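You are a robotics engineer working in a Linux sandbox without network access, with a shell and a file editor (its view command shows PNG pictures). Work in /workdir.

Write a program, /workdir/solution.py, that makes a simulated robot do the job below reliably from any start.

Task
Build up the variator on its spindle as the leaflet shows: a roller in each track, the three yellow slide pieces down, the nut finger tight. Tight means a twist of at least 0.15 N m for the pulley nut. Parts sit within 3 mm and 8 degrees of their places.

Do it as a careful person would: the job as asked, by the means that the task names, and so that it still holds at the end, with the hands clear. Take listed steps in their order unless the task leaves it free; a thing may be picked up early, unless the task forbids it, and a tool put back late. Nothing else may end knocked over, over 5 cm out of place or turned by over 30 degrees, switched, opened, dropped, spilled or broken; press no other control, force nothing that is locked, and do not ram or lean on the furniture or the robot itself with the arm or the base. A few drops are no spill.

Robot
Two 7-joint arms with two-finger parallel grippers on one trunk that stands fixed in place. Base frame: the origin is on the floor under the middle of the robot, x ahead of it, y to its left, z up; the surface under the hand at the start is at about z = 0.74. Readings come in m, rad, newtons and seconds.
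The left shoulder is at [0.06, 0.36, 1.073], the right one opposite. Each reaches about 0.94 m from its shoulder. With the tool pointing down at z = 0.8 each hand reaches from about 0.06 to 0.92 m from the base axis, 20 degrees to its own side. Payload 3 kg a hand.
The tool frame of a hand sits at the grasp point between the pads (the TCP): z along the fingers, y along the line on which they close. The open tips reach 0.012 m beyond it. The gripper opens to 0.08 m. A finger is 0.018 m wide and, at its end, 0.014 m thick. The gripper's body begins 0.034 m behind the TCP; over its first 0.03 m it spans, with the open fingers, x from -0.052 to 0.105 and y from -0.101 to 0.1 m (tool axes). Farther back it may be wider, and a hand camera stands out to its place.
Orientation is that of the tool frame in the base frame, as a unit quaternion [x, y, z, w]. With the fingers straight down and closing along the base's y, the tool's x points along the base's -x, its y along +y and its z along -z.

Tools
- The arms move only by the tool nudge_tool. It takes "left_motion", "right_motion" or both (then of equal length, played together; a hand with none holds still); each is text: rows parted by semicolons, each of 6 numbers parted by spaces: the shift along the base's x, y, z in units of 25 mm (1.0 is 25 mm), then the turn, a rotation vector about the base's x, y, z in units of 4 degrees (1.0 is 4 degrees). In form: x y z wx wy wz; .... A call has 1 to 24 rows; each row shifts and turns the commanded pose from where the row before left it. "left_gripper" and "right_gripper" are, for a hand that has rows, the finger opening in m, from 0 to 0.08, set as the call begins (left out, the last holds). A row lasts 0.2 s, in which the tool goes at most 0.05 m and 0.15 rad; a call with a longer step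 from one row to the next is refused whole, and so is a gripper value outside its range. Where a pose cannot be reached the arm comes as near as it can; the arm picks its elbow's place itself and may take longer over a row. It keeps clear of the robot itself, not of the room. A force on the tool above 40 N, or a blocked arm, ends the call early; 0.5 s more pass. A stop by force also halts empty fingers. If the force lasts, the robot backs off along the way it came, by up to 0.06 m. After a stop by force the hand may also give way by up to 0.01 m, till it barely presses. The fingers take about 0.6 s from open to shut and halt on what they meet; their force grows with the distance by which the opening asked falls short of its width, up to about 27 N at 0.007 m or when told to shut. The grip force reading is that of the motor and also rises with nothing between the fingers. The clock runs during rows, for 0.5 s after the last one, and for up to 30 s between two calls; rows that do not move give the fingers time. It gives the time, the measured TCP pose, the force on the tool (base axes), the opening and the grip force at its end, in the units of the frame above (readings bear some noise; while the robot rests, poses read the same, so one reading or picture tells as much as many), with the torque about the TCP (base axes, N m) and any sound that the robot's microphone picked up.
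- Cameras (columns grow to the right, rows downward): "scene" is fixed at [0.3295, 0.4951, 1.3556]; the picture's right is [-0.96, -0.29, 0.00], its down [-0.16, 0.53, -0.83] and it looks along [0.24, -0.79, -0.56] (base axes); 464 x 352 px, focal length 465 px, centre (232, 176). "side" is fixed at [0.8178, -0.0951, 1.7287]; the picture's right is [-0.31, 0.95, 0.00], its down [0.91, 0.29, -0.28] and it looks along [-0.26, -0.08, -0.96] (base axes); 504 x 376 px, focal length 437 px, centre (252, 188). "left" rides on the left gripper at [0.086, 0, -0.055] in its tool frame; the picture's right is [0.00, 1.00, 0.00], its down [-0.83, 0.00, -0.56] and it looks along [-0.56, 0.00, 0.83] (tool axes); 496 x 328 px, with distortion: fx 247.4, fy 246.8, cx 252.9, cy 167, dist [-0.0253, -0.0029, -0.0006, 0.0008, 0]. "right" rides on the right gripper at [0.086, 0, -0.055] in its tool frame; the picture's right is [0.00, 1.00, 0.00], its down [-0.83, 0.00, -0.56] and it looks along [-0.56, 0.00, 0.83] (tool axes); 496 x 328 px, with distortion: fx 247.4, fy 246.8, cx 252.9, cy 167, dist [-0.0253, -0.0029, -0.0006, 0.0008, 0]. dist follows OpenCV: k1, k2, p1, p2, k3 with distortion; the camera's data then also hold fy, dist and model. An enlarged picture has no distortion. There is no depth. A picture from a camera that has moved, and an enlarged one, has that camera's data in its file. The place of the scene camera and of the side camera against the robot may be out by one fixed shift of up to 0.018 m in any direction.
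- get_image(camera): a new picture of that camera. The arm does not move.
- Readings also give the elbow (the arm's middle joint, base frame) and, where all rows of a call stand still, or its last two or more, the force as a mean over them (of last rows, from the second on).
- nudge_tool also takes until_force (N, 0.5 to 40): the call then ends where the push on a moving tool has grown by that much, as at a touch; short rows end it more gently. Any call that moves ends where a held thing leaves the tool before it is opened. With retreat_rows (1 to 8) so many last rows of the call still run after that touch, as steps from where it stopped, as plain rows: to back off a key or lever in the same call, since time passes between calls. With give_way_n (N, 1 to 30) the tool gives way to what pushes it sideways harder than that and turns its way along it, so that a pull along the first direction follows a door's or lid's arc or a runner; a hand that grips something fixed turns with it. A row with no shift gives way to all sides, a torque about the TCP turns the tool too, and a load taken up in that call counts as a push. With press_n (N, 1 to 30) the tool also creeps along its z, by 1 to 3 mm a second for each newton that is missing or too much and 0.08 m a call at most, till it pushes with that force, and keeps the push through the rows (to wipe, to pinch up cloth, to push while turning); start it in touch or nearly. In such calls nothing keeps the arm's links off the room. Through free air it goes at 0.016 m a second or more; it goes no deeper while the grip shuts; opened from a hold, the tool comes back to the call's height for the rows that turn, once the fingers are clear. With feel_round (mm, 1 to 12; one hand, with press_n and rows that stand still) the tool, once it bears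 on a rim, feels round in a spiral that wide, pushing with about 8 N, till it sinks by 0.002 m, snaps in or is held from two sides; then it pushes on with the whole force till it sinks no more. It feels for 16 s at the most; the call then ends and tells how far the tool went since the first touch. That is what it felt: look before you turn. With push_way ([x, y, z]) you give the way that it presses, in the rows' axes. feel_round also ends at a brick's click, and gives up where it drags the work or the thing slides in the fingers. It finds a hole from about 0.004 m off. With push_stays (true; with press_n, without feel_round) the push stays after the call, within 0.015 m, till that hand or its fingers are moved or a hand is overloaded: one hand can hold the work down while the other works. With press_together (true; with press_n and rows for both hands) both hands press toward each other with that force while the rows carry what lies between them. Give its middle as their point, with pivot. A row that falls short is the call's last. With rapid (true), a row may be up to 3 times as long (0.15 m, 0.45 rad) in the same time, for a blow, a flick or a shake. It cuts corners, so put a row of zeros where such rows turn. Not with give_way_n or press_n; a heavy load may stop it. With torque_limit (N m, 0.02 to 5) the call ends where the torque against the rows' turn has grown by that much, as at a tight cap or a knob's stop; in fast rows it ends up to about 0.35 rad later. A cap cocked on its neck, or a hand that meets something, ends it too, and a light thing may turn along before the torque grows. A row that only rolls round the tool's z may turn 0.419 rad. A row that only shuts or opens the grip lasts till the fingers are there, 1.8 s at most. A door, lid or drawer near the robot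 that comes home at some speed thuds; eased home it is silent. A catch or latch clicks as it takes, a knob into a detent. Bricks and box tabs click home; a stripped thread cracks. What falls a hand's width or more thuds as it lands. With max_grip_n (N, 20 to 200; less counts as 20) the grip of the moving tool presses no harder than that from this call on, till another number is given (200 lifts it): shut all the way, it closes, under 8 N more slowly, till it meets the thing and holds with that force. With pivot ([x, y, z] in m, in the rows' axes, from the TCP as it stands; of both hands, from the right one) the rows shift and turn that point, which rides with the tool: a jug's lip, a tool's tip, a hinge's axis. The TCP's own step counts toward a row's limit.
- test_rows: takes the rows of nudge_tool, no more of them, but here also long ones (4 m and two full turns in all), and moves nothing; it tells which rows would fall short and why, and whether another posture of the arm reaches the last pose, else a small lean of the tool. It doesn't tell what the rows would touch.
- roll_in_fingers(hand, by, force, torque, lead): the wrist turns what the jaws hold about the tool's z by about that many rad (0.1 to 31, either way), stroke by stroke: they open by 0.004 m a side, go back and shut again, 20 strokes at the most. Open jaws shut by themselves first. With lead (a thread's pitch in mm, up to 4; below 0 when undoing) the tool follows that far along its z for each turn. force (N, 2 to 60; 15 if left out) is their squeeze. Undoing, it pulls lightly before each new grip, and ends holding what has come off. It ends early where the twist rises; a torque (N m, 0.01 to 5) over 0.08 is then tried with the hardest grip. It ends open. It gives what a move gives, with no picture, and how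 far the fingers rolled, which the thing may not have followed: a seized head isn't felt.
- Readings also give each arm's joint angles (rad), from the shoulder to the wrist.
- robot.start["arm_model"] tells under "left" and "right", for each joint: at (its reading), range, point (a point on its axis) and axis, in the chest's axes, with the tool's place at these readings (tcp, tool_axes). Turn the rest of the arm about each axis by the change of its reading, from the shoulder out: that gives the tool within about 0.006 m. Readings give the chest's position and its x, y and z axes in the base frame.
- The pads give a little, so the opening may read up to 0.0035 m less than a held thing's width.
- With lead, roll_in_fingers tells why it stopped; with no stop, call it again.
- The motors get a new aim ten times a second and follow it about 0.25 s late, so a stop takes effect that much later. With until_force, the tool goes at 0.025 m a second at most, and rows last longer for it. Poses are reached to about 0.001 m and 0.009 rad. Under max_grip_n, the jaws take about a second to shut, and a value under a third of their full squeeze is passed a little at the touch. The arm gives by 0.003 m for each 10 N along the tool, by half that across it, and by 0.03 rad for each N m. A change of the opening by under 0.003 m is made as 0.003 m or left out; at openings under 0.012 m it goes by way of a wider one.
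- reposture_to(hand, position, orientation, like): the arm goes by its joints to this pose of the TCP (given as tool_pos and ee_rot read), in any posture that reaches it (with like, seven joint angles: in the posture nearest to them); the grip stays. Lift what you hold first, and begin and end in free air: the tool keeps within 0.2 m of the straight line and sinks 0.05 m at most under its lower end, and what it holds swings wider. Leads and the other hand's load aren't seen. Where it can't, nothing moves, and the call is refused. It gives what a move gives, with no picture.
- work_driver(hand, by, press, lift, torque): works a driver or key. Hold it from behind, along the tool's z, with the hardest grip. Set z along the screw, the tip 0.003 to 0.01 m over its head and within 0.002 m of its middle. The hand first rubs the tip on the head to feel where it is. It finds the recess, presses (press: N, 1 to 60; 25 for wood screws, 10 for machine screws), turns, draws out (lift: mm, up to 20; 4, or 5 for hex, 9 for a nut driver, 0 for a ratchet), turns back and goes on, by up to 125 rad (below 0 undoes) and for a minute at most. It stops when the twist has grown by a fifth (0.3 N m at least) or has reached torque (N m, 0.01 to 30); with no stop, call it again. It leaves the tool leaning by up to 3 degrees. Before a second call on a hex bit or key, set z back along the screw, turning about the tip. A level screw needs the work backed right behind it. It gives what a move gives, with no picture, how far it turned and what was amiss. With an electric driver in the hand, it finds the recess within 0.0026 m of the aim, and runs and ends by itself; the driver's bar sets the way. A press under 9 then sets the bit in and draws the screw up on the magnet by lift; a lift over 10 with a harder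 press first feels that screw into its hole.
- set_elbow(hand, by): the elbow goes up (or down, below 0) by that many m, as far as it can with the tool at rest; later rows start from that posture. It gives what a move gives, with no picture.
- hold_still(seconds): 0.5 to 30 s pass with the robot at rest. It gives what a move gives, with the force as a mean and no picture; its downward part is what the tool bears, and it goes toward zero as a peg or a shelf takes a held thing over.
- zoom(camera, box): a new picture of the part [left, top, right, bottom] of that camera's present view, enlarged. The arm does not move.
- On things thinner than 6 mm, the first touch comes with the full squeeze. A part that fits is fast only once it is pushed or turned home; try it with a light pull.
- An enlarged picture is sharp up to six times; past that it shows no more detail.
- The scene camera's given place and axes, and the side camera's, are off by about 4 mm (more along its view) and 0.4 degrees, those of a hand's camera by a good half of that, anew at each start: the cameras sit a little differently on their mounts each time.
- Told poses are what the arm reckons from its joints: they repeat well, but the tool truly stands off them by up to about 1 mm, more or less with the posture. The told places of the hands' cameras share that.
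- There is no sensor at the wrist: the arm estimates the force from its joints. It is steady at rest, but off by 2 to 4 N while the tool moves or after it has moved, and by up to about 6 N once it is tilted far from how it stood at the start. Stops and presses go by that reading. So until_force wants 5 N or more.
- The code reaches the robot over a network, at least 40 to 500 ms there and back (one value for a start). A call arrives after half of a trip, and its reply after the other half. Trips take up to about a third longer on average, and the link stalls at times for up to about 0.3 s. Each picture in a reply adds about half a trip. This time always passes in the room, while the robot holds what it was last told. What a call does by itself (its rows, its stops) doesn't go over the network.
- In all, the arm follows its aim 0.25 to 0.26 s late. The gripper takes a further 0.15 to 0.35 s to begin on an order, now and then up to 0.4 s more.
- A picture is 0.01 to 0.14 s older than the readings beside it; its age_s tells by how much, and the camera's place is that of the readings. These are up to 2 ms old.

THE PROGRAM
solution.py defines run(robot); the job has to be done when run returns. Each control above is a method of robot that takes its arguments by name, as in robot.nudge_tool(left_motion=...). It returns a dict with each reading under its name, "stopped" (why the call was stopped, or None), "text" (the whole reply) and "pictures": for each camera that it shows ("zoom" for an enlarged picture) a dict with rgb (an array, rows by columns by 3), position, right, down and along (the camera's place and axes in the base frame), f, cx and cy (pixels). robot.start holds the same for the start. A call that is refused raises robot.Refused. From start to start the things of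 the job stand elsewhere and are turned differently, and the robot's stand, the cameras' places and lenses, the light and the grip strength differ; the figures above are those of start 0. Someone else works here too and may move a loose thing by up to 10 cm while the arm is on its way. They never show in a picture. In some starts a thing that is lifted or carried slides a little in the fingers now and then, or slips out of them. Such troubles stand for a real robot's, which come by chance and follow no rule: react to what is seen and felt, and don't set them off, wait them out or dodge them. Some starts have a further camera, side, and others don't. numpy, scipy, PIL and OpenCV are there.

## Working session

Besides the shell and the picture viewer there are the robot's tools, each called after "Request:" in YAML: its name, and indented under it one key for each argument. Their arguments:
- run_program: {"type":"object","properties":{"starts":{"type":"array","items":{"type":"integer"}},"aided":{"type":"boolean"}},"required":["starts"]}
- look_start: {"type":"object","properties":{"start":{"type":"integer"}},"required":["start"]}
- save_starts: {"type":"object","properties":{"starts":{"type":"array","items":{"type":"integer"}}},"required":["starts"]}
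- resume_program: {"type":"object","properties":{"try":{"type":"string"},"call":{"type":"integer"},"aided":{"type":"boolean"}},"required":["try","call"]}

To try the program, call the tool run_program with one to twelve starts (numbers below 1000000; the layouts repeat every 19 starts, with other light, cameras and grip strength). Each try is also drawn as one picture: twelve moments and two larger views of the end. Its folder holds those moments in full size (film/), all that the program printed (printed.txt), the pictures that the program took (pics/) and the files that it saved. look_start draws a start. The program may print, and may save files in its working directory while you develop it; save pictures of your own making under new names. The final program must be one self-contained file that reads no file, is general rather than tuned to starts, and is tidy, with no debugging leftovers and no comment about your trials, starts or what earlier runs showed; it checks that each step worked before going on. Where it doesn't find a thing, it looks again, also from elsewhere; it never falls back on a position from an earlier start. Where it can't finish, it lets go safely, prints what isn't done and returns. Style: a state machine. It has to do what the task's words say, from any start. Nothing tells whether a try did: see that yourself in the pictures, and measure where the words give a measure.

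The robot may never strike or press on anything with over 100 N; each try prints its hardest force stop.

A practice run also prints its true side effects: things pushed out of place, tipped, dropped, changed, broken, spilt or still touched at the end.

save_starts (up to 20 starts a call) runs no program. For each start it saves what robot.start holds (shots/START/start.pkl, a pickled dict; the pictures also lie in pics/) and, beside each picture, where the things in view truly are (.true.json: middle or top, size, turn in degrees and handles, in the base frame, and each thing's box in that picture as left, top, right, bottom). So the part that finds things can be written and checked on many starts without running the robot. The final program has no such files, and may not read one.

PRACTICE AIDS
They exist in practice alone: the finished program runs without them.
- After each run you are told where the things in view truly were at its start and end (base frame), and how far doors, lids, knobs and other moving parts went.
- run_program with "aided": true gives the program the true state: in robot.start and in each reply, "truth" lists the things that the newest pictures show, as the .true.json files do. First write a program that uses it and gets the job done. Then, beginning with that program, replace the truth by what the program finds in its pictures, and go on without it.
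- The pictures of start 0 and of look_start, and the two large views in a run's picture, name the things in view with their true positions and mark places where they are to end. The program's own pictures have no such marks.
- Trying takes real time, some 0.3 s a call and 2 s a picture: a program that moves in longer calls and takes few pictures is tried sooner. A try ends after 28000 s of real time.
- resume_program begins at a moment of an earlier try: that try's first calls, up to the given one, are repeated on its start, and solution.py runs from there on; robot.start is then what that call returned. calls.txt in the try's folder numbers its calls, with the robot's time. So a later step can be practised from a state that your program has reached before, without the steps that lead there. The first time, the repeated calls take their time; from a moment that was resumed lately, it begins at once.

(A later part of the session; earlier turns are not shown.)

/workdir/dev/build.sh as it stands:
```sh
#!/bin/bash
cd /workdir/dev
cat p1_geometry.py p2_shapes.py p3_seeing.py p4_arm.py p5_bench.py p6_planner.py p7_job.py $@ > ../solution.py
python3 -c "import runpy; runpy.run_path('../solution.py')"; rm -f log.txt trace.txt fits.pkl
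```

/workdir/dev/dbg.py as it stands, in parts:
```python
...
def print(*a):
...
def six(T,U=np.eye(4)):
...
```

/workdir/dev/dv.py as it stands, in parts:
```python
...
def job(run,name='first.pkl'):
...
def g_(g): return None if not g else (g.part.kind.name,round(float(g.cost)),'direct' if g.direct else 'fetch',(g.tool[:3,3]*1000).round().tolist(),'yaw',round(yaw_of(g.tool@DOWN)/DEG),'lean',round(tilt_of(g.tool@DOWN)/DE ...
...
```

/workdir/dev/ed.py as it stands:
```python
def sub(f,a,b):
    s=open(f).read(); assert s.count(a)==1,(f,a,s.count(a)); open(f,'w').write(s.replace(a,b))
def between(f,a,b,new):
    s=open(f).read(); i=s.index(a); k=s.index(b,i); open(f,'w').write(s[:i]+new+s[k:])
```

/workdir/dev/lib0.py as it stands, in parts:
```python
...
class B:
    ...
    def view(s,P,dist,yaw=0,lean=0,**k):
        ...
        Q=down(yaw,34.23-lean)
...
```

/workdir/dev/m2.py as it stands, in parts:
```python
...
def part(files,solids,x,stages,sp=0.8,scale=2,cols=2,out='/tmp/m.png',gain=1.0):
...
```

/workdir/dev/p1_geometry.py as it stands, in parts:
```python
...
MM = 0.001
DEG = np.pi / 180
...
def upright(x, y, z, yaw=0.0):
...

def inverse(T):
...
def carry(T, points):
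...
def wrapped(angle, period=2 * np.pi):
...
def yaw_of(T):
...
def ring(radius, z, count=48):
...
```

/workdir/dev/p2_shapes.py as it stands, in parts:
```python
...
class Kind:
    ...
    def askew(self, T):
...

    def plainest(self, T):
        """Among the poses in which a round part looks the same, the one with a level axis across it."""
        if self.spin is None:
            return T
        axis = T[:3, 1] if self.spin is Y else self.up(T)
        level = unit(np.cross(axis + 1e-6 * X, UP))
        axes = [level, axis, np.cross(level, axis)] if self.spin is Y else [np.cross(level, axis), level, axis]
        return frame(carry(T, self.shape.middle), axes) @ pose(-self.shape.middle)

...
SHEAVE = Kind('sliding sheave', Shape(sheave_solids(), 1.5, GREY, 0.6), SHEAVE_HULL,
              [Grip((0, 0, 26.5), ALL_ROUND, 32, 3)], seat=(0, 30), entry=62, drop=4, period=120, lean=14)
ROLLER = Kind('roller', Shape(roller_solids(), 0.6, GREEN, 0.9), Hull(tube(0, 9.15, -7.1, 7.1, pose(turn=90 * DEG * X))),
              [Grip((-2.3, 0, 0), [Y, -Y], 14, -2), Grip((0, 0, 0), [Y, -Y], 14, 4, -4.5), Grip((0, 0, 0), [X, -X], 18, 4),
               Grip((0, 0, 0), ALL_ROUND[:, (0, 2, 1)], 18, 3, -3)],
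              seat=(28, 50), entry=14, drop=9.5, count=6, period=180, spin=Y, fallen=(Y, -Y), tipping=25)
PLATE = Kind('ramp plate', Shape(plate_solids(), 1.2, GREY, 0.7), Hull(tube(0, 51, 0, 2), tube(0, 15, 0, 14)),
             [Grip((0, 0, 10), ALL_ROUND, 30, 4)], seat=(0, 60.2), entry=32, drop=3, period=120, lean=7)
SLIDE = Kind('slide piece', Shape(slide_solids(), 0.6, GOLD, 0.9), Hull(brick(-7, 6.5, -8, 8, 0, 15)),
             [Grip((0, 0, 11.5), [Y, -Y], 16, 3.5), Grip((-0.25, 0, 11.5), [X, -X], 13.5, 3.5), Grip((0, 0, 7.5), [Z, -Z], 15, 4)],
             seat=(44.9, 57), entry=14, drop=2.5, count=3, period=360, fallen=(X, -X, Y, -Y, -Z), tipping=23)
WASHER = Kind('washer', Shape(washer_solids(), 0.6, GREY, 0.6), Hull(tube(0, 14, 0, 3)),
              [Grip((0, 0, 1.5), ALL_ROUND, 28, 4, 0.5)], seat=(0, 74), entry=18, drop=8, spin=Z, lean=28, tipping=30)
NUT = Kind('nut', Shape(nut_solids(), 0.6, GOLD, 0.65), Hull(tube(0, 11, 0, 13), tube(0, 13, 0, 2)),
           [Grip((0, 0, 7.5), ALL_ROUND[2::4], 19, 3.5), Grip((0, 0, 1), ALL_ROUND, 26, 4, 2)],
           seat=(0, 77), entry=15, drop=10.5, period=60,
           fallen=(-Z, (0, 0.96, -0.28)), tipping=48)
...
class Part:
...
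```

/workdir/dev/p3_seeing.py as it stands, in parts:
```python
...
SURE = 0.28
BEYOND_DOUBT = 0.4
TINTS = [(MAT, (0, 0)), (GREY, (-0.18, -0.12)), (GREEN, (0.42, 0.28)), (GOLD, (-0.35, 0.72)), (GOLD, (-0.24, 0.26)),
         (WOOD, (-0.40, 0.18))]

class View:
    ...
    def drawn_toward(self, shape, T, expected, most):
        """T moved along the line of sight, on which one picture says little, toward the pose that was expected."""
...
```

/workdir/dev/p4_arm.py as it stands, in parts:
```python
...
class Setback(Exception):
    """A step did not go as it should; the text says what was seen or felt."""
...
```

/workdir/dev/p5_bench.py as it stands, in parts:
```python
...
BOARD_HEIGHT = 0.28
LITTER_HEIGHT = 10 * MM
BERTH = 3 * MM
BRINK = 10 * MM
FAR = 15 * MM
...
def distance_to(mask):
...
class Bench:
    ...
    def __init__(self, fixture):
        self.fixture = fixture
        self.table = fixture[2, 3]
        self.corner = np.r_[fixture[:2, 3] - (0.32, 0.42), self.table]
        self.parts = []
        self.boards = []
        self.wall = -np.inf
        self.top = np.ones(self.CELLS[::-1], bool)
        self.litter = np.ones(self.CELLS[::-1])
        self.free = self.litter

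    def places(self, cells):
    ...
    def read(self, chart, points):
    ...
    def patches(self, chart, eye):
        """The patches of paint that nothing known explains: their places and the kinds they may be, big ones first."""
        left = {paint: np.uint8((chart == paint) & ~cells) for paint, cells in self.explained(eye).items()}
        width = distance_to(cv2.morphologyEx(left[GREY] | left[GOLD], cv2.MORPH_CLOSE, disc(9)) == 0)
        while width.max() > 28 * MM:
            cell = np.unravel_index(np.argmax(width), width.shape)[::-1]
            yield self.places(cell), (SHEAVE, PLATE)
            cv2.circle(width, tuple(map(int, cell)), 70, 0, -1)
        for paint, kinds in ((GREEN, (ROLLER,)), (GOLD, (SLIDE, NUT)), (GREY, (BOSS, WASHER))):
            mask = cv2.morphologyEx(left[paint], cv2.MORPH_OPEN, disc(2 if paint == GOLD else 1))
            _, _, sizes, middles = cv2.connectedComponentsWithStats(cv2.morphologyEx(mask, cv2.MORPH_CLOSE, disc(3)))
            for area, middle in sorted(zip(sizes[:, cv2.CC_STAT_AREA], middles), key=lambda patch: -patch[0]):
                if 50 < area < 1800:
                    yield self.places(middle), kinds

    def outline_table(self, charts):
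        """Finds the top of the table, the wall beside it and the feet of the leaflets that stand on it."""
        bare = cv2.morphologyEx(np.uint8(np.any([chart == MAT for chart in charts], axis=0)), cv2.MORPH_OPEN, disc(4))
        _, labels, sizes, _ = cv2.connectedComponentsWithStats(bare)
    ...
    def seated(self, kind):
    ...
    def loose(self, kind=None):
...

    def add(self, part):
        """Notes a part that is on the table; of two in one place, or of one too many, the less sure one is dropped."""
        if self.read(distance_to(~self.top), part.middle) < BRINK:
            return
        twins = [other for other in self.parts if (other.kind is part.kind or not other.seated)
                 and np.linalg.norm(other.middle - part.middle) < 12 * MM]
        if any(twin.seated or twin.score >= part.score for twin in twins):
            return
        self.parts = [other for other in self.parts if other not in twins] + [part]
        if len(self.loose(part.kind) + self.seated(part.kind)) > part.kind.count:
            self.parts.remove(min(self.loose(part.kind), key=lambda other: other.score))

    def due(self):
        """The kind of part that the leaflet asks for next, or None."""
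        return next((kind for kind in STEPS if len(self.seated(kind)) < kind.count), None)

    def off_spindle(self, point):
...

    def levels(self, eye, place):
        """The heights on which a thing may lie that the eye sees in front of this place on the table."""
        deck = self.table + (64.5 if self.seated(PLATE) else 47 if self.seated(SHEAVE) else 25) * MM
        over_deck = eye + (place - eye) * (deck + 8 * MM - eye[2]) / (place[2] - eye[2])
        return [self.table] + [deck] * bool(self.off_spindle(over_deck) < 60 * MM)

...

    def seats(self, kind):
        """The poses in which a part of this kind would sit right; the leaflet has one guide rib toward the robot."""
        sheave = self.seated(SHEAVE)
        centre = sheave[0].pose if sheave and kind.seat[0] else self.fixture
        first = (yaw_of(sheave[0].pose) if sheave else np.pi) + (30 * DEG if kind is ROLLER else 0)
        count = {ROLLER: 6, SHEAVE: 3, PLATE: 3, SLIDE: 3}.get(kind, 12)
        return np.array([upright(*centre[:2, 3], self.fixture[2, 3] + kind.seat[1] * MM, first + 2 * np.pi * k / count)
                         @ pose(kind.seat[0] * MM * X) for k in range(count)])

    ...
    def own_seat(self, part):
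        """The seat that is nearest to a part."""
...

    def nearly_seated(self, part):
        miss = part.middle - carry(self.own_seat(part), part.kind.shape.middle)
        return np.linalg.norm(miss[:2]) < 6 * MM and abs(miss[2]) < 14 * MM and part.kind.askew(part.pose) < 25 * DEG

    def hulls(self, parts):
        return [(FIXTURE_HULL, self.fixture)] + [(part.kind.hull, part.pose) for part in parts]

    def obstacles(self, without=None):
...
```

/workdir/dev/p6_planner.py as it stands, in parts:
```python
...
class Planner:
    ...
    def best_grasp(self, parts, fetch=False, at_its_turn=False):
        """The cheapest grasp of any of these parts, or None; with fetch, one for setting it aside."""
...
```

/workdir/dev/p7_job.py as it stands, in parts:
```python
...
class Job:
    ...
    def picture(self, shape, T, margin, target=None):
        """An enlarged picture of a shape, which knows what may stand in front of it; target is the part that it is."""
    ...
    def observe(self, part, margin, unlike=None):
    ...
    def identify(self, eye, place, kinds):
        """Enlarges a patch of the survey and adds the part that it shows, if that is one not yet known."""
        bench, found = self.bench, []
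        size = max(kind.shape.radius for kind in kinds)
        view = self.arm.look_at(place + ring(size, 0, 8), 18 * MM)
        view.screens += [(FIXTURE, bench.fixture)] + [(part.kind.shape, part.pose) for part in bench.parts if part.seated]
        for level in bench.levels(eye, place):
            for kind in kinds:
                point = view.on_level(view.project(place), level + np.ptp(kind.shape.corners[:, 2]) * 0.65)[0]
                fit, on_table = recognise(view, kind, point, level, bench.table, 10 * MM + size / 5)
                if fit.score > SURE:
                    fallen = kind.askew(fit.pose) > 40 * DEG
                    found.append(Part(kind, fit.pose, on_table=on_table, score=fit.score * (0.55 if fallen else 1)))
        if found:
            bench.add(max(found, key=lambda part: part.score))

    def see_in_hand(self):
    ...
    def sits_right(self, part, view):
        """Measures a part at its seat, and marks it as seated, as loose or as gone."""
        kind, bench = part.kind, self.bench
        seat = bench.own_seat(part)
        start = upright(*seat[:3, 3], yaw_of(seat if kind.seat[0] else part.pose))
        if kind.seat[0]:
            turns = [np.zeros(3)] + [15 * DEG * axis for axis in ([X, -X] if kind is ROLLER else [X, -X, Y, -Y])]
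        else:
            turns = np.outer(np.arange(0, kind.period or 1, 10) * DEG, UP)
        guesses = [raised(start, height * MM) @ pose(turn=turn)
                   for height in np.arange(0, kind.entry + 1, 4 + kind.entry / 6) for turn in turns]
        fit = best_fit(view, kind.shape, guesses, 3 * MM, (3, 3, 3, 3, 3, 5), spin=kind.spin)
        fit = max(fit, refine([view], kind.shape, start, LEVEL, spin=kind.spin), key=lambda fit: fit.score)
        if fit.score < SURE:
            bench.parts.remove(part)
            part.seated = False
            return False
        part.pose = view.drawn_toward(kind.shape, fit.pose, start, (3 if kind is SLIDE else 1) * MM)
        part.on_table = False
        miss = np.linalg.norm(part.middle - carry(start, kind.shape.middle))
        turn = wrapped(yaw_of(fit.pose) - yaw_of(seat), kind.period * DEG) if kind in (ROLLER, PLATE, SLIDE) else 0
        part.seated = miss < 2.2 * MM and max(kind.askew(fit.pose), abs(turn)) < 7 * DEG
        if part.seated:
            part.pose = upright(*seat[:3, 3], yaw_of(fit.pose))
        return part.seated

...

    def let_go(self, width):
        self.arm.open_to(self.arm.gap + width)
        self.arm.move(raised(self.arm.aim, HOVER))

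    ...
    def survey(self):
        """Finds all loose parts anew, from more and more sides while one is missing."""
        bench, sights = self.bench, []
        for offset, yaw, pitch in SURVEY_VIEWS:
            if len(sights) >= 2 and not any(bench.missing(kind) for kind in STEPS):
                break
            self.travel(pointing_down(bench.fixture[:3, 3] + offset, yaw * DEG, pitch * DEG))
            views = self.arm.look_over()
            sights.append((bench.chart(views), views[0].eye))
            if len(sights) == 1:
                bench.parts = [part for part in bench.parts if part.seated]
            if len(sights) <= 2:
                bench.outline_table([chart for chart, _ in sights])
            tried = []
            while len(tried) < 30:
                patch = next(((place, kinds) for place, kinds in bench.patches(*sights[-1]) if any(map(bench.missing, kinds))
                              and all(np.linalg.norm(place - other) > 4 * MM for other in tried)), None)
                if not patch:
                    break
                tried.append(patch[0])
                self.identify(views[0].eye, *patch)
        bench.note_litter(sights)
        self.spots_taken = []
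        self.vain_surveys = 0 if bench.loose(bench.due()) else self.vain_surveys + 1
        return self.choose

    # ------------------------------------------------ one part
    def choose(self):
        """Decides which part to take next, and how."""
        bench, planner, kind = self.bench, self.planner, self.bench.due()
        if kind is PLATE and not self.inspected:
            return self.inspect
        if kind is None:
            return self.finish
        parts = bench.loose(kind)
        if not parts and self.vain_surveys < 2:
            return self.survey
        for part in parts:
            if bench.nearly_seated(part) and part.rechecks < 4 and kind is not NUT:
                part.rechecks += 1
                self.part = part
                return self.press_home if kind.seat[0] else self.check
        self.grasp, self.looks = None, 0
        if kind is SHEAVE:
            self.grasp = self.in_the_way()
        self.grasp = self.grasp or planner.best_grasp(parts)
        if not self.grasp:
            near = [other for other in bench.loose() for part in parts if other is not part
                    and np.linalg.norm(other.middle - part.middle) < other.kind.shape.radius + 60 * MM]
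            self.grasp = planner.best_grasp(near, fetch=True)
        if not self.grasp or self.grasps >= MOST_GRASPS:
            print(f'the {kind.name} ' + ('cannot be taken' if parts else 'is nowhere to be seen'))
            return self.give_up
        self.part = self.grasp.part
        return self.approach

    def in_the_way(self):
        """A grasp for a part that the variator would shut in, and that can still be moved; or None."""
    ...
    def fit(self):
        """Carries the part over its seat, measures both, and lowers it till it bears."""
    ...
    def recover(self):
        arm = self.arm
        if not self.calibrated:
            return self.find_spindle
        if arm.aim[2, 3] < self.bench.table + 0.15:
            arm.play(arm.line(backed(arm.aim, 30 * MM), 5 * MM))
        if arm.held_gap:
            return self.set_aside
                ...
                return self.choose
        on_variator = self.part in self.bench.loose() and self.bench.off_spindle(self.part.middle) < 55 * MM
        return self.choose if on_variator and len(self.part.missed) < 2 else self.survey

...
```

Request:
resume_program:
  try: "035_start1"
  call: 181

```text
start 1: the program ran to its end; ended at 236 s after 5 calls; force stops 0; side effects: va roller3 is still touched; picture: runs/037_start1/film.png
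truly, at the start (base frame, m): pulley boss middle [0.56, -0.129, 0.755], turned 164.0 degrees; sliding sheave middle [0.736, -0.396, 0.76], turned 99.0 degrees; roller weight middle [0.549, -0.3, 0.749], turned 146.0 degrees; roller weight middle [0.856, -0.445, 0.749], turned 58.0 degrees; roller weight middle [0.865, -0.221, 0.749], turned 33.0 degrees; roller weight middle [0.619, -0.183, 0.749], turned -141.0 degrees; roller weight middle [0.55, -0.224, 0.749], turned 158.0 degrees; roller weight middle [0.834, -0.173, 0.749], turned 100.0 degrees; ramp plate middle [0.551, -0.407, 0.757], turned -122.0 degrees; slide piece middle [0.616, -0.297, 0.748], turned 12.0 degrees; slide piece middle [0.738, -0.29, 0.748], turned -52.0 degrees; slide piece middle [0.603, -0.218, 0.748], turned 167.0 degrees; pulley washer middle [0.765, -0.155, 0.741], turned -71.0 degrees; pulley nut middle [0.854, -0.321, 0.747], turned -42.0 degrees; steel plate middle [0.54, 0.067, 0.751], turned -90.0 degrees; release bearing middle [0.54, 0.177, 0.745], turned -90.0 degrees
truly, at the end (base frame, m): pulley boss middle [0.683, -0.235, 0.785], turned -166.0 degrees; sliding sheave middle [0.736, -0.396, 0.76], turned 99.0 degrees; roller weight middle [0.549, -0.3, 0.749], turned 146.0 degrees; roller weight middle [0.856, -0.445, 0.749], turned 58.0 degrees; roller weight middle [0.865, -0.221, 0.749], turned 33.0 degrees; roller weight middle [0.618, -0.234, 0.749], turned 83.0 degrees; roller weight middle [0.55, -0.224, 0.749], turned 158.0 degrees; roller weight middle [0.834, -0.173, 0.749], turned 100.0 degrees; ramp plate middle [0.551, -0.407, 0.757], turned -122.0 degrees; slide piece middle [0.616, -0.297, 0.748], turned 12.0 degrees; slide piece middle [0.738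, -0.29, 0.748], turned -52.0 degrees; slide piece middle [0.599, -0.228, 0.748], turned 140.0 degrees; pulley washer middle [0.765, -0.155, 0.741], turned -71.0 degrees; pulley nut middle [0.854, -0.321, 0.747], turned -42.0 degrees; steel plate middle [0.665, 0.067, 0.751], turned -90.0 degrees; steel plate middle [0.54, 0.067, 0.751], turned -90.0 degrees
228.6 None 0.0169 28.3 [1.4, 0.1, 0.7] [0.6139, -0.233, 0.76] None
232.0 None 0.0169 16.4 [1.4, 0.0, 0.7] [0.614, -0.233, 0.76]
233.2 None 0.0166 28.0 [1.5, 0.1, 0.7] [0.614, -0.233, 0.76]
235.8 None 0.0166 27.8 [1.5, 0.1, 0.8] [0.614, -0.233, 0.76]
```

```bash
cd /workdir/dev; cat > ../solution.py <<'E'
import numpy as np, re
def run(robot):
    g=np.random.default_rng(0); Z='0 0 0 0 0 0'
    out={'plain':[], 'soft':[]}; gaps=[]
    home=np.array([0.6139,-0.2329,0.7601]); r=robot.hold_still(seconds=0.5)
    for k in range(100):
        mode=['plain','soft'][k%2]
        t=home+np.array([g.uniform(-1,1),g.uniform(-2,2),g.uniform(-0.5,2.0)])*1e-3
        d=(t-np.array(r['right_tool_pos']))/0.025
        r=robot.nudge_tool(right_motion=f'{d[0]} {d[1]} {d[2]} 0 0 0',max_grip_n=200)
        r=robot.nudge_tool(right_motion=Z,right_gripper=0,max_grip_n=200 if mode=='plain' else 20)
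        m=re.search(r'limit at (\d+)',r['stopped'] or ''); out[mode].append(int(m.group(1)) if m else 0); gaps.append(round(r['right_finger_gap']*1000))
        if r['right_finger_gap']<0.008: break
        r=robot.nudge_tool(right_motion=Z,right_gripper=0.026,max_grip_n=200)
    print({k:(len(v),[x for x in v if x]) for k,v in out.items()},gaps[::8],r.get('stops so far'))
E
```

```text
(no output)
```

Request:
resume_program:
  try: "035_start1"
  call: 181

```text
start 1: the program ran to its end; ended at 604 s after 301 calls; force stops 0; side effects: va roller3 is still touched; picture: runs/038_start1/film.png
truly, at the start (base frame, m): pulley boss middle [0.56, -0.129, 0.755], turned 164.0 degrees; sliding sheave middle [0.736, -0.396, 0.76], turned 99.0 degrees; roller weight middle [0.549, -0.3, 0.749], turned 146.0 degrees; roller weight middle [0.856, -0.445, 0.749], turned 58.0 degrees; roller weight middle [0.865, -0.221, 0.749], turned 33.0 degrees; roller weight middle [0.619, -0.183, 0.749], turned -141.0 degrees; roller weight middle [0.55, -0.224, 0.749], turned 158.0 degrees; roller weight middle [0.834, -0.173, 0.749], turned 100.0 degrees; ramp plate middle [0.551, -0.407, 0.757], turned -122.0 degrees; slide piece middle [0.616, -0.297, 0.748], turned 12.0 degrees; slide piece middle [0.738, -0.29, 0.748], turned -52.0 degrees; slide piece middle [0.603, -0.218, 0.748], turned 167.0 degrees; pulley washer middle [0.765, -0.155, 0.741], turned -71.0 degrees; pulley nut middle [0.854, -0.321, 0.747], turned -42.0 degrees; steel plate middle [0.54, 0.067, 0.751], turned -90.0 degrees; release bearing middle [0.54, 0.177, 0.745], turned -90.0 degrees
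truly, at the end (base frame, m): pulley boss middle [0.683, -0.235, 0.785], turned -166.0 degrees; sliding sheave middle [0.736, -0.396, 0.76], turned 99.0 degrees; roller weight middle [0.549, -0.3, 0.749], turned 146.0 degrees; roller weight middle [0.856, -0.445, 0.749], turned 58.0 degrees; roller weight middle [0.865, -0.221, 0.749], turned 33.0 degrees; roller weight middle [0.617, -0.236, 0.749], turned -98.0 degrees; roller weight middle [0.55, -0.224, 0.749], turned 158.0 degrees; roller weight middle [0.834, -0.173, 0.749], turned 100.0 degrees; ramp plate middle [0.551, -0.407, 0.757], turned -122.0 degrees; slide piece middle [0.616, -0.297, 0.748], turned 12.0 degrees; slide piece middle [0.738, -0.29, 0.748], turned -52.0 degrees; slide piece middle [0.598, -0.229, 0.748], turned 139.0 degrees; pulley washer middle [0.765, -0.155, 0.741], turned -71.0 degrees; pulley nut middle [0.854, -0.321, 0.747], turned -42.0 degrees; steel plate middle [0.665, 0.067, 0.751], turned -90.0 degrees; steel plate middle [0.54, 0.067, 0.751], turned -90.0 degrees
{'plain': (50, []), 'soft': (50, [])} [19, 17, 17, 17, 17, 17, 17, 17, 17, 17, 17, 17, 17] None
```

```bash
cd /workdir/dev; mkdir -p old5; cp p?_*.py old5/; cat > /tmp/ed1.py <<'E'
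from ed import *
sub('p2_shapes.py','''    def plainest(self, T):''','''    def twist(self, T, seat):
        """By how much it is turned away from a seat that takes it one way only."""
        x, y, _ = T[:3, 1] @ seat[:3, :3]
        return abs(wrapped(np.arctan2(x, y), self.period * DEG)) if self in (ROLLER, PLATE, SLIDE) else 0.0

    def plainest(self, T):''')
sub('p3_seeing.py','BEYOND_DOUBT = 0.4\n','BEYOND_DOUBT = 0.4\nPLAIN = 0.45\n')
sub('p5_bench.py','''        self.parts = []
        self.boards''','''        self.parts, self.forgotten = [], []
        self.boards''')
sub('p5_bench.py','''                if 50 < area < 1800:
                    yield self.places(middle), kinds
''','''                if 50 < area < 1800:
                    yield self.places(middle), kinds
        if self.seated(PLATE):
            for ray in carry(self.fixture, ring(34 * MM, self.deck - self.table, 8)) - eye:
                yield eye + ray * (self.table - eye[2]) / ray[2], (WASHER,)
''')
between('p5_bench.py','    def add(self, part):','    def due(self):','''    def possible(self, part):
        """Whether a part can be there: over the table, and not run through by the spindle."""
        points = carry(part.pose, part.kind.skin)
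        pierced = (self.off_spindle(points) < 3 * MM) & (points[:, 2] < self.table + SPINDLE_HEIGHT)
        return not pierced.any() and self.read(distance_to(~self.top), part.middle) >= BRINK

    def forget(self, parts):
        self.forgotten += parts
        self.parts = [part for part in self.parts if part not in parts]

    def add(self, part):
        """Notes a part, with what has failed on it before; of two in one place, or one too many, the less sure one goes."""
        for former in self.forgotten:
            if former.kind is part.kind and np.linalg.norm(former.middle - part.middle) < 5 * MM:
                part.missed, part.rechecks = former.missed, former.rechecks
        part.score *= 0.85 ** len(part.missed)
        twins = [other for other in self.parts if (other.kind is part.kind or not other.seated)
                 and np.linalg.norm(other.middle - part.middle) < 12 * MM]
        if part.score < SURE / 2 or any(twin.seated or twin.score >= part.score for twin in twins):
            return
        self.parts = [other for other in self.parts if other not in twins] + [part]
        if len(self.loose(part.kind) + self.seated(part.kind)) > part.kind.count:
            self.parts.remove(min(self.loose(part.kind), key=lambda other: other.score))

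''')
between('p5_bench.py','    def levels(self, eye, place):','    def seats(self, kind):','''    def on_variator(self, part):
        return not part.on_table and self.off_spindle(part.middle) < 55 * MM

    @property
    def deck(self):
        """The height on which a thing comes to lie that falls on the variator as it is now."""
        return self.table + (64.5 if self.seated(PLATE) else 47 if self.seated(SHEAVE) else 25) * MM

    def levels(self, eye, place):
        """The heights on which a thing may lie that the eye sees in front of this place on the table."""
        over_deck = eye + (place - eye) * (self.deck + 8 * MM - eye[2]) / (place[2] - eye[2])
        return [self.table] + [self.deck] * bool(self.off_spindle(over_deck) < 60 * MM)

    def floor(self, part):
        """The height down to which the fingertips can go beside a part."""
        return self.table + (PLATE.seat[1] + 3) * MM * bool(self.seated(PLATE) and self.on_variator(part))

''')
between('p5_bench.py','    def nearly_seated(self, part):','    def hulls(self','''    def nearly_seated(self, part):
        kind, seat = part.kind, self.own_seat(part)
        miss = part.middle - carry(seat, kind.shape.middle)
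        turned = max(kind.askew(part.pose), kind.twist(part.pose, seat))
        return np.linalg.norm(miss[:2]) < 6 * MM and abs(miss[2]) < 14 * MM and turned < 25 * DEG

''')
sub('p5_bench.py','LITTER_HEIGHT = 10 * MM\n','LITTER_HEIGHT = 10 * MM\nSPINDLE_HEIGHT = 88 * MM\n')
sub('p5_bench.py','ring(34 * MM, self.deck - self.table, 8)','ring(34 * MM, self.deck - self.table, 8)')
sub('p7_job.py','''        if found:
            bench.add(max(found, key=lambda part: part.score))
''','''        found = list(filter(bench.possible, found))
        if found:
            bench.add(max(found, key=lambda part: part.score))
''')
between('p7_job.py','''        if fit.score < SURE:
            bench.parts.remove(part)
            part.seated = False''','        if part.seated:\n            part.pose = upright','''        part.seated = False
        if fit.score < (SURE if kind.seat[0] else PLAIN) or not bench.possible(Part(kind, fit.pose)):
            bench.forget([part])
            return False
        part.pose = view.drawn_toward(kind.shape, fit.pose, start, (3 if kind is SLIDE else 1) * MM)
        part.on_table = False
        miss = np.linalg.norm(part.middle - carry(start, kind.shape.middle))
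        turned = max(kind.askew(fit.pose), kind.twist(fit.pose, seat))
        part.seated = fit.score > PLAIN and miss < 2.2 * MM and turned < 7 * DEG
''')
sub('p7_job.py','bench.parts = [part for part in bench.parts if part.seated]','bench.forget(bench.loose())')
sub('p7_job.py','''            bench.parts.remove(part)
            raise Setback(f'the {kind.name} is not where it was')''','''            part.missed.append(self.grasp.tool)
            bench.forget([part])
            raise Setback(f'the {kind.name} is not where it was')''')
sub('p7_job.py','''        self.grasp, self.looks = None, 0
        if kind is SHEAVE:
            self.grasp = self.in_the_way()
''','''        self.looks = 0
        self.grasp = self.in_the_way() if kind is SHEAVE else planner.best_grasp(list(filter(bench.on_variator, parts)))
''')
sub('p7_job.py','''        on_variator = self.part in self.bench.loose() and self.bench.off_spindle(self.part.middle) < 55 * MM
        return self.choose if on_variator and len(self.part.missed) < 2 else self.survey''','''        at_hand = self.part in self.bench.loose() and self.bench.on_variator(self.part)
        return self.choose if at_hand and len(self.part.missed) < 2 else self.survey''')
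E
PYTHONPATH=. python3 /tmp/ed1.py && ./build.sh dbg.py && python3 c2.py 2>&1 | tail -5
cat > /tmp/t1.py <<'E'
from dv import *
for run in ('035_start1','035_start2','035_start5'):
    j=job(run,'end.pkl'); b=j.bench
    for p in b.loose():
        if b.on_variator(p):
            st=b.own_seat(p)
            print(run,p.kind.name,round(p.score,2),six(p.pose,b.fixture)[:3],'seat',(inverse(st)@p.pose)[:3,3]*1000,round(p.kind.askew(p.pose)/DEG),round(p.kind.twist(p.pose,st)/DEG),b.nearly_seated(p),b.possible(p),len(b.seated(p.kind)),g_(j.planner.best_grasp([p])))
E
PYTHONPATH=. python3 /tmp/t1.py
```

```text
nut None plate F97/0 put0:0 D2/0 t4
nut [-0.0, -0.0, -1.0] mat F81/25 put45:110 F94/25 put40:41 D2/0 t2
nut [-0.0, -0.0, -1.0] plate F103/35 put45:100 F103/15 put45:46 D2/0 t3
nut [0.0, 1.0, -0.3] mat F99/35 put25:46 D2/0 t1
nut [0.0, 1.0, -0.3] plate NOGRASP t0Traceback (most recent call last):
  File "/tmp/t1.py", line 1, in <module>
    from dv import *
  File "/workdir/dev/dv.py", line 2, in <module>
    import sys,pickle,glob,os,types,numpy as np,cv2,json
ModuleNotFoundError: No module named 'cv2'
```

```bash
cd /workdir/dev; PYTHONPATH=.:$PYTHONPATH python3 /tmp/t1.py; cat c2.py | head -40
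```

```text
035_start1 roller 0.39 [-32.5   0.7  54.8] seat [  0.9 -12.7   4.8] 12 68 False True 4 ('roller', 119, 'fetch', [658.0, -234.0, 809.0], 'yaw', 0, 'lean', 10)
from dv import *
import time
rng=np.random.default_rng(0)
j=mock(7); b=j.bench; P=j.planner
keep=[p for p in b.parts]
for kind in STEPS:
  for way in (None,)+tuple(kind.fallen):
    for where in ('mat','plate') if kind in (SLIDE,WASHER,NUT) else ('mat',):
        b.parts=[p for p in keep if STEPS.index(p.kind)>STEPS.index(kind)]
        for kk in STEPS[:STEPS.index(kind)]:
            for s in (b.seats(kk) if kk.count>1 else b.seats(kk)[:1]): b.parts.append(Part(kk,s,seated=True))
        T=pose(turn=rng.uniform(0,6.3)*UP)@pose(turn=turn_onto(unit(way),UP) if way is not None else (0,0,0))
        T=kind.standing(T,b.table+(.0632 if where=='plate' else 0)); off=(-.03,-.16) if where=='mat' else (.033,0)
        T=pose(np.r_[b.fixture[:2,3]+off-carry(T,kind.shape.middle)[:2],0])@T
        p=Part(kind,T,on_table=where=='mat'); b.parts.append(p); t=time.time(); out=[]
        for n in range(4):
            g=P.best_grasp([p],fetch=n==0 and way is None and where=='mat')
            if not g: out.append('NOGRASP'); break
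            out.append(f"{'D' if g.direct else 'F'}{g.cost:.0f}/{tilt_of(g.tool@DOWN)/DEG:.0f}")
            if g.direct: break
            held=inverse(g.tool)@g.pose; tool=P.putting_down(p,held,g.width,[])
            if tool is None: out.append('NOPLACE'); break
            r=P.route(g.hover,raised(tool,.03),b.obstacles(p),carry(held,kind.skin))
            out.append(f"put{tilt_of(tool@DOWN)/DEG:.0f}:{kind.askew(tool@held)/DEG:.0f}"+('' if r else '(noroute)'))
            p.pose,p.on_table=kind.at_rest(tool@held,b.table),True
        print(kind.name,None if way is None else np.round(way,1).tolist(),where,' '.join(out),f't{time.time()-t:.0f}',flush=True)
```

```bash
cd /workdir/dev; cat > /tmp/ed2.py <<'E'
from ed import *
sub('p7_job.py','"""Measures a part at its seat, and marks it as seated, as loose or as gone."""','"""Measures a part at its seat, and marks it as seated, as loose or as gone; the nut is loose till it is tight."""')
between('p7_job.py','        part.seated = fit.score > PLAIN','    def let_go','''        if fit.score < PLAIN or miss > 2.2 * MM or turned > 7 * DEG:
            return False
        part.pose, part.seated = upright(*seat[:3, 3], yaw_of(fit.pose)), kind is not NUT
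        return True

    def nut_is_down(self):
        return self.sits_right(self.part, self.picture(NUT.shape, self.part.pose, 10 * MM, self.part))

''')
sub('p7_job.py','''        self.vain_surveys = 0 if bench.loose(bench.due()) else self.vain_surveys + 1
        return self.choose
''','''        kind = bench.due()
        self.vain_surveys = 0 if bench.loose(kind) else self.vain_surveys + 1
        if self.vain_surveys and kind and kind.count == 1:
            bench.parts.append(Part(kind, bench.seats(kind)[0]))
            self.sits_right(bench.parts[-1], self.observe(bench.parts[-1], 20 * MM))
        return self.choose
''')
E
PYTHONPATH=.:$PYTHONPATH python3 /tmp/ed2.py; sed -i 's/^SALT=0;/SALT=0;/' stress.py; ./build.sh dbg.py stress.py; rm -rf ../runs/00* ../runs/01[0-1]* ; grep -h PLAN ../runs/035*/log.txt | cut -c1-150
```

```text
     0    1 PLAN {'boss': 4, 'sliding sheave': 4, 'ramp plate': 4, 'nut': 1, 'tilt': set(), 'n': 0}
     0    1 PLAN {'boss': 1, 'nut': 3, 'washer': 2, 'roller': 1, 'tilt': set(), 'n': 0}
     0    1 PLAN {'roller': 1, 'slide piece': 1, 'ramp plate': 3, 'washer': 1, 'tilt': set(), 'n': 0}
     0    1 PLAN {'washer': 4, 'roller': 1, 'slide piece': 3, 'boss': 2, 'tilt': set(), 'n': 0}
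     0    1 PLAN {'nut': 1, 'washer': 4, 'slide piece': 1, 'roller': 1, 'tilt': set(), 'n': 0}
     0    1 PLAN {'nut': 4, 'boss': 3, 'ramp plate': 2, 'washer': 1, 'tilt': set(), 'n': 0}
```

```bash
cd /workdir/dev; sed -i 's/^SALT=0; DROPS=.*/SALT=1; DROPS=[ROLLER,PLATE,SLIDE,WASHER,NUT]; NDROPS=4; NTILTS=0/' stress.py; ./build.sh dbg.py stress.py
```

```text
(no output)
```

Request:
run_program:
  starts: [1,2,4,5,7,10]
  aided: true

```text
start 1: the program ran to its end; ended at 1239 s after 753 calls; force stops 0; side effects: none; picture: runs/039_start1/film.png
truly, at the start (base frame, m): pulley boss middle [0.56, -0.129, 0.755], turned 164.0 degrees; sliding sheave middle [0.736, -0.396, 0.76], turned 99.0 degrees; roller weight middle [0.549, -0.3, 0.749], turned 146.0 degrees; roller weight middle [0.856, -0.445, 0.749], turned 58.0 degrees; roller weight middle [0.865, -0.221, 0.749], turned 33.0 degrees; roller weight middle [0.619, -0.183, 0.749], turned -141.0 degrees; roller weight middle [0.55, -0.224, 0.749], turned 158.0 degrees; roller weight middle [0.834, -0.173, 0.749], turned 100.0 degrees; ramp plate middle [0.551, -0.407, 0.757], turned -122.0 degrees; slide piece middle [0.616, -0.297, 0.748], turned 12.0 degrees; slide piece middle [0.738, -0.29, 0.748], turned -52.0 degrees; slide piece middle [0.603, -0.218, 0.748], turned 167.0 degrees; pulley washer middle [0.765, -0.155, 0.741], turned -71.0 degrees; pulley nut middle [0.854, -0.321, 0.747], turned -42.0 degrees; steel plate middle [0.54, 0.067, 0.751], turned -90.0 degrees; release bearing middle [0.54, 0.177, 0.745], turned -90.0 degrees
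truly, at the end (base frame, m): pulley boss middle [0.683, -0.235, 0.785], turned 115.0 degrees; sliding sheave middle [0.683, -0.235, 0.79], turned 154.0 degrees; roller weight middle [0.685, -0.263, 0.79], turned 94.0 degrees; roller weight middle [0.705, -0.22, 0.79], turned 34.0 degrees; roller weight middle [0.659, -0.251, 0.79], turned 34.0 degrees; roller weight middle [0.657, -0.223, 0.79], turned 154.0 degrees; roller weight middle [0.708, -0.248, 0.79], turned 154.0 degrees; roller weight middle [0.68, -0.207, 0.79], turned 94.0 degrees; ramp plate middle [0.683, -0.235, 0.807], turned -87.0 degrees; slide piece middle [0.702, -0.195, 0.804], turned 64.0 degrees; slide piece middle [0.707, -0.272, 0.804], turned -57.0 degrees; slide piece middle [0.639, -0.238, 0.804], turned -176.0 degrees; pulley washer middle [0.683, -0.235, 0.815], turned 44.0 degrees; pulley nut middle [0.683, -0.235, 0.823], turned -101.0 degrees; steel plate middle [0.665, 0.067, 0.751], turned -90.0 degrees; leaflet middle [1.006, -0.29, 0.873], turned -91.0 degrees
the variator is built up and the nut is tight

start 2: the program ran to its end; ended at 698 s after 441 calls; force stops 0; side effects: none; picture: runs/039_start2/film.png
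truly, at the start (base frame, m): pulley boss middle [0.536, -0.338, 0.755], turned 43.0 degrees; sliding sheave middle [0.642, -0.411, 0.76], turned 102.0 degrees; roller weight middle [0.364, -0.213, 0.749], turned 152.0 degrees; roller weight middle [0.657, -0.172, 0.749], turned -58.0 degrees; roller weight middle [0.365, -0.28, 0.749], turned -120.0 degrees; roller weight middle [0.422, -0.186, 0.749], turned -159.0 degrees; roller weight middle [0.403, -0.271, 0.749], turned 157.0 degrees; roller weight middle [0.409, -0.23, 0.749], turned 129.0 degrees; ramp plate middle [0.383, -0.451, 0.754], turned -118.0 degrees; slide piece middle [0.439, -0.092, 0.748], turned -114.0 degrees; slide piece middle [0.658, -0.098, 0.748], turned -63.0 degrees; slide piece middle [0.337, -0.087, 0.748], turned 161.0 degrees; pulley washer middle [0.688, -0.276, 0.741], turned -85.0 degrees; pulley nut middle [0.51, -0.424, 0.747], turned 31.0 degrees; steel plate middle [0.515, 0.067, 0.751], turned -90.0 degrees; steel plate middle [0.39, 0.067, 0.751], turned -90.0 degrees
truly, at the end (base frame, m): pulley boss middle [0.533, -0.235, 0.785], turned 89.0 degrees; sliding sheave middle [0.533, -0.235, 0.79], turned 153.0 degrees; roller weight middle [0.558, -0.248, 0.79], turned -27.0 degrees; roller weight middle [0.532, -0.207, 0.79], turned -87.0 degrees; roller weight middle [0.194, -0.119, 0.053], turned 29.0 degrees; roller weight middle [0.557, -0.22, 0.79], turned -147.0 degrees; roller weight middle [0.51, -0.25, 0.79], turned 33.0 degrees; roller weight middle [0.535, -0.263, 0.79], turned 93.0 degrees; ramp plate middle [0.383, -0.451, 0.754], turned -118.0 degrees; slide piece middle [0.439, -0.092, 0.748], turned -114.0 degrees; slide piece middle [0.658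, -0.098, 0.748], turned -63.0 degrees; slide piece middle [0.337, -0.087, 0.748], turned 161.0 degrees; pulley washer middle [0.688, -0.276, 0.741], turned -85.0 degrees; pulley nut middle [0.51, -0.424, 0.747], turned 31.0 degrees; friction plate middle [0.391, 0.293, 0.752], turned -90.0 degrees; leaflet middle [0.834, -0.189, 0.873], turned -88.0 degrees
not fitted: roller, ramp plate, slide piece, washer, nut

start 4: the program ran to its end; ended at 517 s after 283 calls; force stops 0; side effects: none; picture: runs/039_start4/film.png
truly, at the start (base frame, m): pulley boss middle [0.398, -0.084, 0.755], turned -124.0 degrees; sliding sheave middle [0.539, -0.445, 0.76], turned 90.0 degrees; roller weight middle [0.609, -0.238, 0.749], turned 148.0 degrees; roller weight middle [0.443, -0.242, 0.749], turned -39.0 degrees; roller weight middle [0.699, -0.335, 0.749], turned 165.0 degrees; roller weight middle [0.349, -0.309, 0.749], turned 30.0 degrees; roller weight middle [0.344, -0.355, 0.749], turned 175.0 degrees; roller weight middle [0.413, -0.205, 0.749], turned 172.0 degrees; ramp plate middle [0.38, -0.503, 0.753], turned -86.0 degrees; slide piece middle [0.376, -0.247, 0.748], turned 142.0 degrees; slide piece middle [0.686, -0.25, 0.748], turned 50.0 degrees; slide piece middle [0.524, -0.197, 0.748], turned 10.0 degrees; pulley washer middle [0.63, -0.407, 0.741], turned -111.0 degrees; pulley nut middle [0.629, -0.316, 0.747], turned 115.0 degrees; steel plate middle [0.515, 0.017, 0.751], turned -90.0 degrees; steel plate middle [0.64, 0.017, 0.751], turned -90.0 degrees
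truly, at the end (base frame, m): pulley boss middle [0.533, -0.284, 0.785], turned 173.0 degrees; sliding sheave middle [0.533, -0.284, 0.79], turned 148.0 degrees; roller weight middle [0.573, -0.284, 0.79], turned -139.0 degrees; roller weight middle [0.532, -0.312, 0.79], turned -92.0 degrees; roller weight middle [0.558, -0.271, 0.79], turned -152.0 degrees; roller weight middle [0.509, -0.269, 0.79], turned 148.0 degrees; roller weight middle [0.534, -0.256, 0.79], turned -91.0 degrees; roller weight middle [0.557, -0.299, 0.79], turned 148.0 degrees; ramp plate middle [0.38, -0.503, 0.753], turned -86.0 degrees; slide piece middle [0.376, -0.247, 0.748], turned 142.0 degrees; slide piece middle [0.686, -0.25, 0.748], turned 50.0 degrees; slide piece middle [0.524, -0.197, 0.748], turned 10.0 degrees; pulley washer middle [0.63, -0.407, 0.741], turned -111.0 degrees; pulley nut middle [0.629, -0.316, 0.747], turned 115.0 degrees; steel plate middle [0.515, 0.017, 0.751], turned -90.0 degrees; leaflet middle [0.851, -0.347, 0.873], turned -82.0 degrees
not fitted: roller, ramp plate, slide piece, washer, nut

start 5: the program ran to its end; ended at 786 s after 504 calls; force stops 0; side effects: none; picture: runs/039_start5/film.png
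truly, at the start (base frame, m): pulley boss middle [0.516, -0.055, 0.755], turned 163.0 degrees; sliding sheave middle [0.65, -0.43, 0.76], turned -14.0 degrees; roller weight middle [0.561, 0.03, 0.749], turned 122.0 degrees; roller weight middle [0.703, -0.302, 0.749], turned -23.0 degrees; roller weight middle [0.751, -0.089, 0.749], turned -7.0 degrees; roller weight middle [0.696, -0.117, 0.749], turned -151.0 degrees; roller weight middle [0.554, -0.069, 0.749], turned 101.0 degrees; roller weight middle [0.776, -0.126, 0.749], turned -55.0 degrees; ramp plate middle [0.494, -0.211, 0.747], turned -157.0 degrees; slide piece middle [0.785, -0.292, 0.748], turned 24.0 degrees; slide piece middle [0.644, -0.086, 0.748], turned -169.0 degrees; slide piece middle [0.428, -0.112, 0.748], turned -154.0 degrees; pulley washer middle [0.764, -0.193, 0.741], turned -107.0 degrees; pulley nut middle [0.741, -0.257, 0.747], turned -118.0 degrees; steel plate middle [0.615, 0.117, 0.751], turned -90.0 degrees; clutch bolt middle [0.628, 0.223, 0.755], turned -90.0 degrees
truly, at the end (base frame, m): pulley boss middle [0.633, -0.185, 0.785], turned 171.0 degrees; sliding sheave middle [0.634, -0.185, 0.79], turned 25.0 degrees; roller weight middle [0.632, -0.213, 0.79], turned 85.0 degrees; roller weight middle [0.657, -0.201, 0.79], turned -35.0 degrees; roller weight middle [0.659, -0.173, 0.79], turned 25.0 degrees; roller weight middle [0.608, -0.197, 0.79], turned -155.0 degrees; roller weight middle [0.637, -0.157, 0.79], turned 85.0 degrees; roller weight middle [0.611, -0.169, 0.79], turned -35.0 degrees; ramp plate middle [0.156, -0.137, 0.053], turned -115.0 degrees; slide piece middle [0.785, -0.292, 0.748], turned 24.0 degrees; slide piece middle [0.644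, -0.086, 0.748], turned -169.0 degrees; slide piece middle [0.428, -0.112, 0.748], turned -154.0 degrees; pulley washer middle [0.764, -0.193, 0.741], turned -107.0 degrees; pulley nut middle [0.741, -0.257, 0.747], turned -118.0 degrees; leaflet middle [0.932, -0.115, 0.873], turned -87.0 degrees; steel plate middle [0.615, 0.117, 0.751], turned -90.0 degrees
not fitted: ramp plate, slide piece, washer, nut

start 7: the program ran to its end; ended at 1479 s after 1335 calls; force stops 0; side effects: none; picture: runs/039_start7/film.png
truly, at the start (base frame, m): pulley boss middle [0.41, -0.23, 0.755], turned -143.0 degrees; sliding sheave middle [0.661, -0.434, 0.76], turned 134.0 degrees; roller weight middle [0.709, -0.187, 0.749], turned -87.0 degrees; roller weight middle [0.584, -0.122, 0.749], turned 71.0 degrees; roller weight middle [0.563, -0.201, 0.749], turned -31.0 degrees; roller weight middle [0.481, -0.175, 0.749], turned -109.0 degrees; roller weight middle [0.473, -0.12, 0.749], turned 83.0 degrees; roller weight middle [0.702, -0.113, 0.749], turned 110.0 degrees; ramp plate middle [0.474, -0.481, 0.756], turned -177.0 degrees; slide piece middle [0.667, -0.212, 0.748], turned 126.0 degrees; slide piece middle [0.665, -0.278, 0.748], turned 10.0 degrees; slide piece middle [0.473, -0.249, 0.748], turned -2.0 degrees; pulley washer middle [0.703, -0.256, 0.748], turned -91.0 degrees; pulley nut middle [0.397, -0.166, 0.747], turned -76.0 degrees; steel plate middle [0.565, 0.017, 0.751], turned -90.0 degrees; steel plate middle [0.44, 0.017, 0.751], turned -90.0 degrees
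truly, at the end (base frame, m): pulley boss middle [0.583, -0.285, 0.785], turned -105.0 degrees; sliding sheave middle [0.583, -0.284, 0.79], turned 149.0 degrees; roller weight middle [0.607, -0.271, 0.79], turned -151.0 degrees; roller weight middle [0.607, -0.299, 0.79], turned -31.0 degrees; roller weight middle [0.583, -0.312, 0.79], turned -91.0 degrees; roller weight middle [0.559, -0.298, 0.79], turned -151.0 degrees; roller weight middle [0.584, -0.256, 0.79], turned 89.0 degrees; roller weight middle [0.559, -0.27, 0.79], turned 149.0 degrees; ramp plate middle [0.463, -0.394, 0.749], turned 64.0 degrees; slide piece middle [0.667, -0.212, 0.748], turned 126.0 degrees; slide piece middle [0.665, -0.278, 0.748], turned 10.0 degrees; slide piece middle [0.473, -0.249, 0.748], turned -2.0 degrees; pulley washer middle [0.724, -0.345, 0.741], turned -164.0 degrees; pulley nut middle [0.397, -0.166, 0.747], turned -76.0 degrees; friction plate middle [0.441, 0.243, 0.752], turned -90.0 degrees; leaflet middle [0.892, -0.275, 0.873], turned -88.0 degrees
not fitted: ramp plate, slide piece, washer, nut

start 10: the program ran to its end; ended at 1282 s after 1023 calls; force stops 0; side effects: none; picture: runs/039_start10/film.png
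truly, at the start (base frame, m): pulley boss middle [0.3, -0.263, 0.755], turned -4.0 degrees; sliding sheave middle [0.591, -0.353, 0.76], turned -46.0 degrees; roller weight middle [0.352, -0.21, 0.749], turned -98.0 degrees; roller weight middle [0.442, -0.305, 0.749], turned 73.0 degrees; roller weight middle [0.334, -0.043, 0.749], turned -24.0 degrees; roller weight middle [0.561, -0.091, 0.749], turned 59.0 degrees; roller weight middle [0.372, -0.095, 0.749], turned 25.0 degrees; roller weight middle [0.317, 0.011, 0.749], turned 151.0 degrees; ramp plate middle [0.365, -0.452, 0.747], turned -167.0 degrees; slide piece middle [0.624, -0.199, 0.748], turned 50.0 degrees; slide piece middle [0.278, -0.161, 0.748], turned 70.0 degrees; slide piece middle [0.545, -0.228, 0.748], turned 74.0 degrees; pulley washer middle [0.588, -0.143, 0.741], turned -104.0 degrees; pulley nut middle [0.398, -0.047, 0.747], turned 25.0 degrees; steel plate middle [0.465, 0.117, 0.751], turned -90.0 degrees; steel plate middle [0.59, 0.117, 0.751], turned -90.0 degrees
truly, at the end (base frame, m): pulley boss middle [0.483, -0.184, 0.785], turned 45.0 degrees; sliding sheave middle [0.483, -0.184, 0.79], turned -89.0 degrees; roller weight middle [0.459, -0.171, 0.79], turned -29.0 degrees; roller weight middle [0.459, -0.2, 0.79], turned 31.0 degrees; roller weight middle [0.509, -0.198, 0.79], turned -29.0 degrees; roller weight middle [0.508, -0.169, 0.79], turned 31.0 degrees; roller weight middle [0.483, -0.157, 0.79], turned 91.0 degrees; roller weight middle [0.485, -0.212, 0.79], turned 91.0 degrees; ramp plate middle [0.48, -0.369, 0.747], turned -30.0 degrees; slide piece middle [0.624, -0.199, 0.748], turned 50.0 degrees; slide piece middle [0.278, -0.161, 0.748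], turned 70.0 degrees; slide piece middle [0.545, -0.228, 0.748], turned 74.0 degrees; pulley washer middle [0.588, -0.143, 0.741], turned -104.0 degrees; pulley nut middle [0.398, -0.047, 0.747], turned 25.0 degrees; friction plate middle [0.341, 0.343, 0.752], turned -90.0 degrees; release bearing middle [0.34, 0.227, 0.745], turned -90.0 degrees
not fitted: ramp plate, slide piece, washer, nut
```

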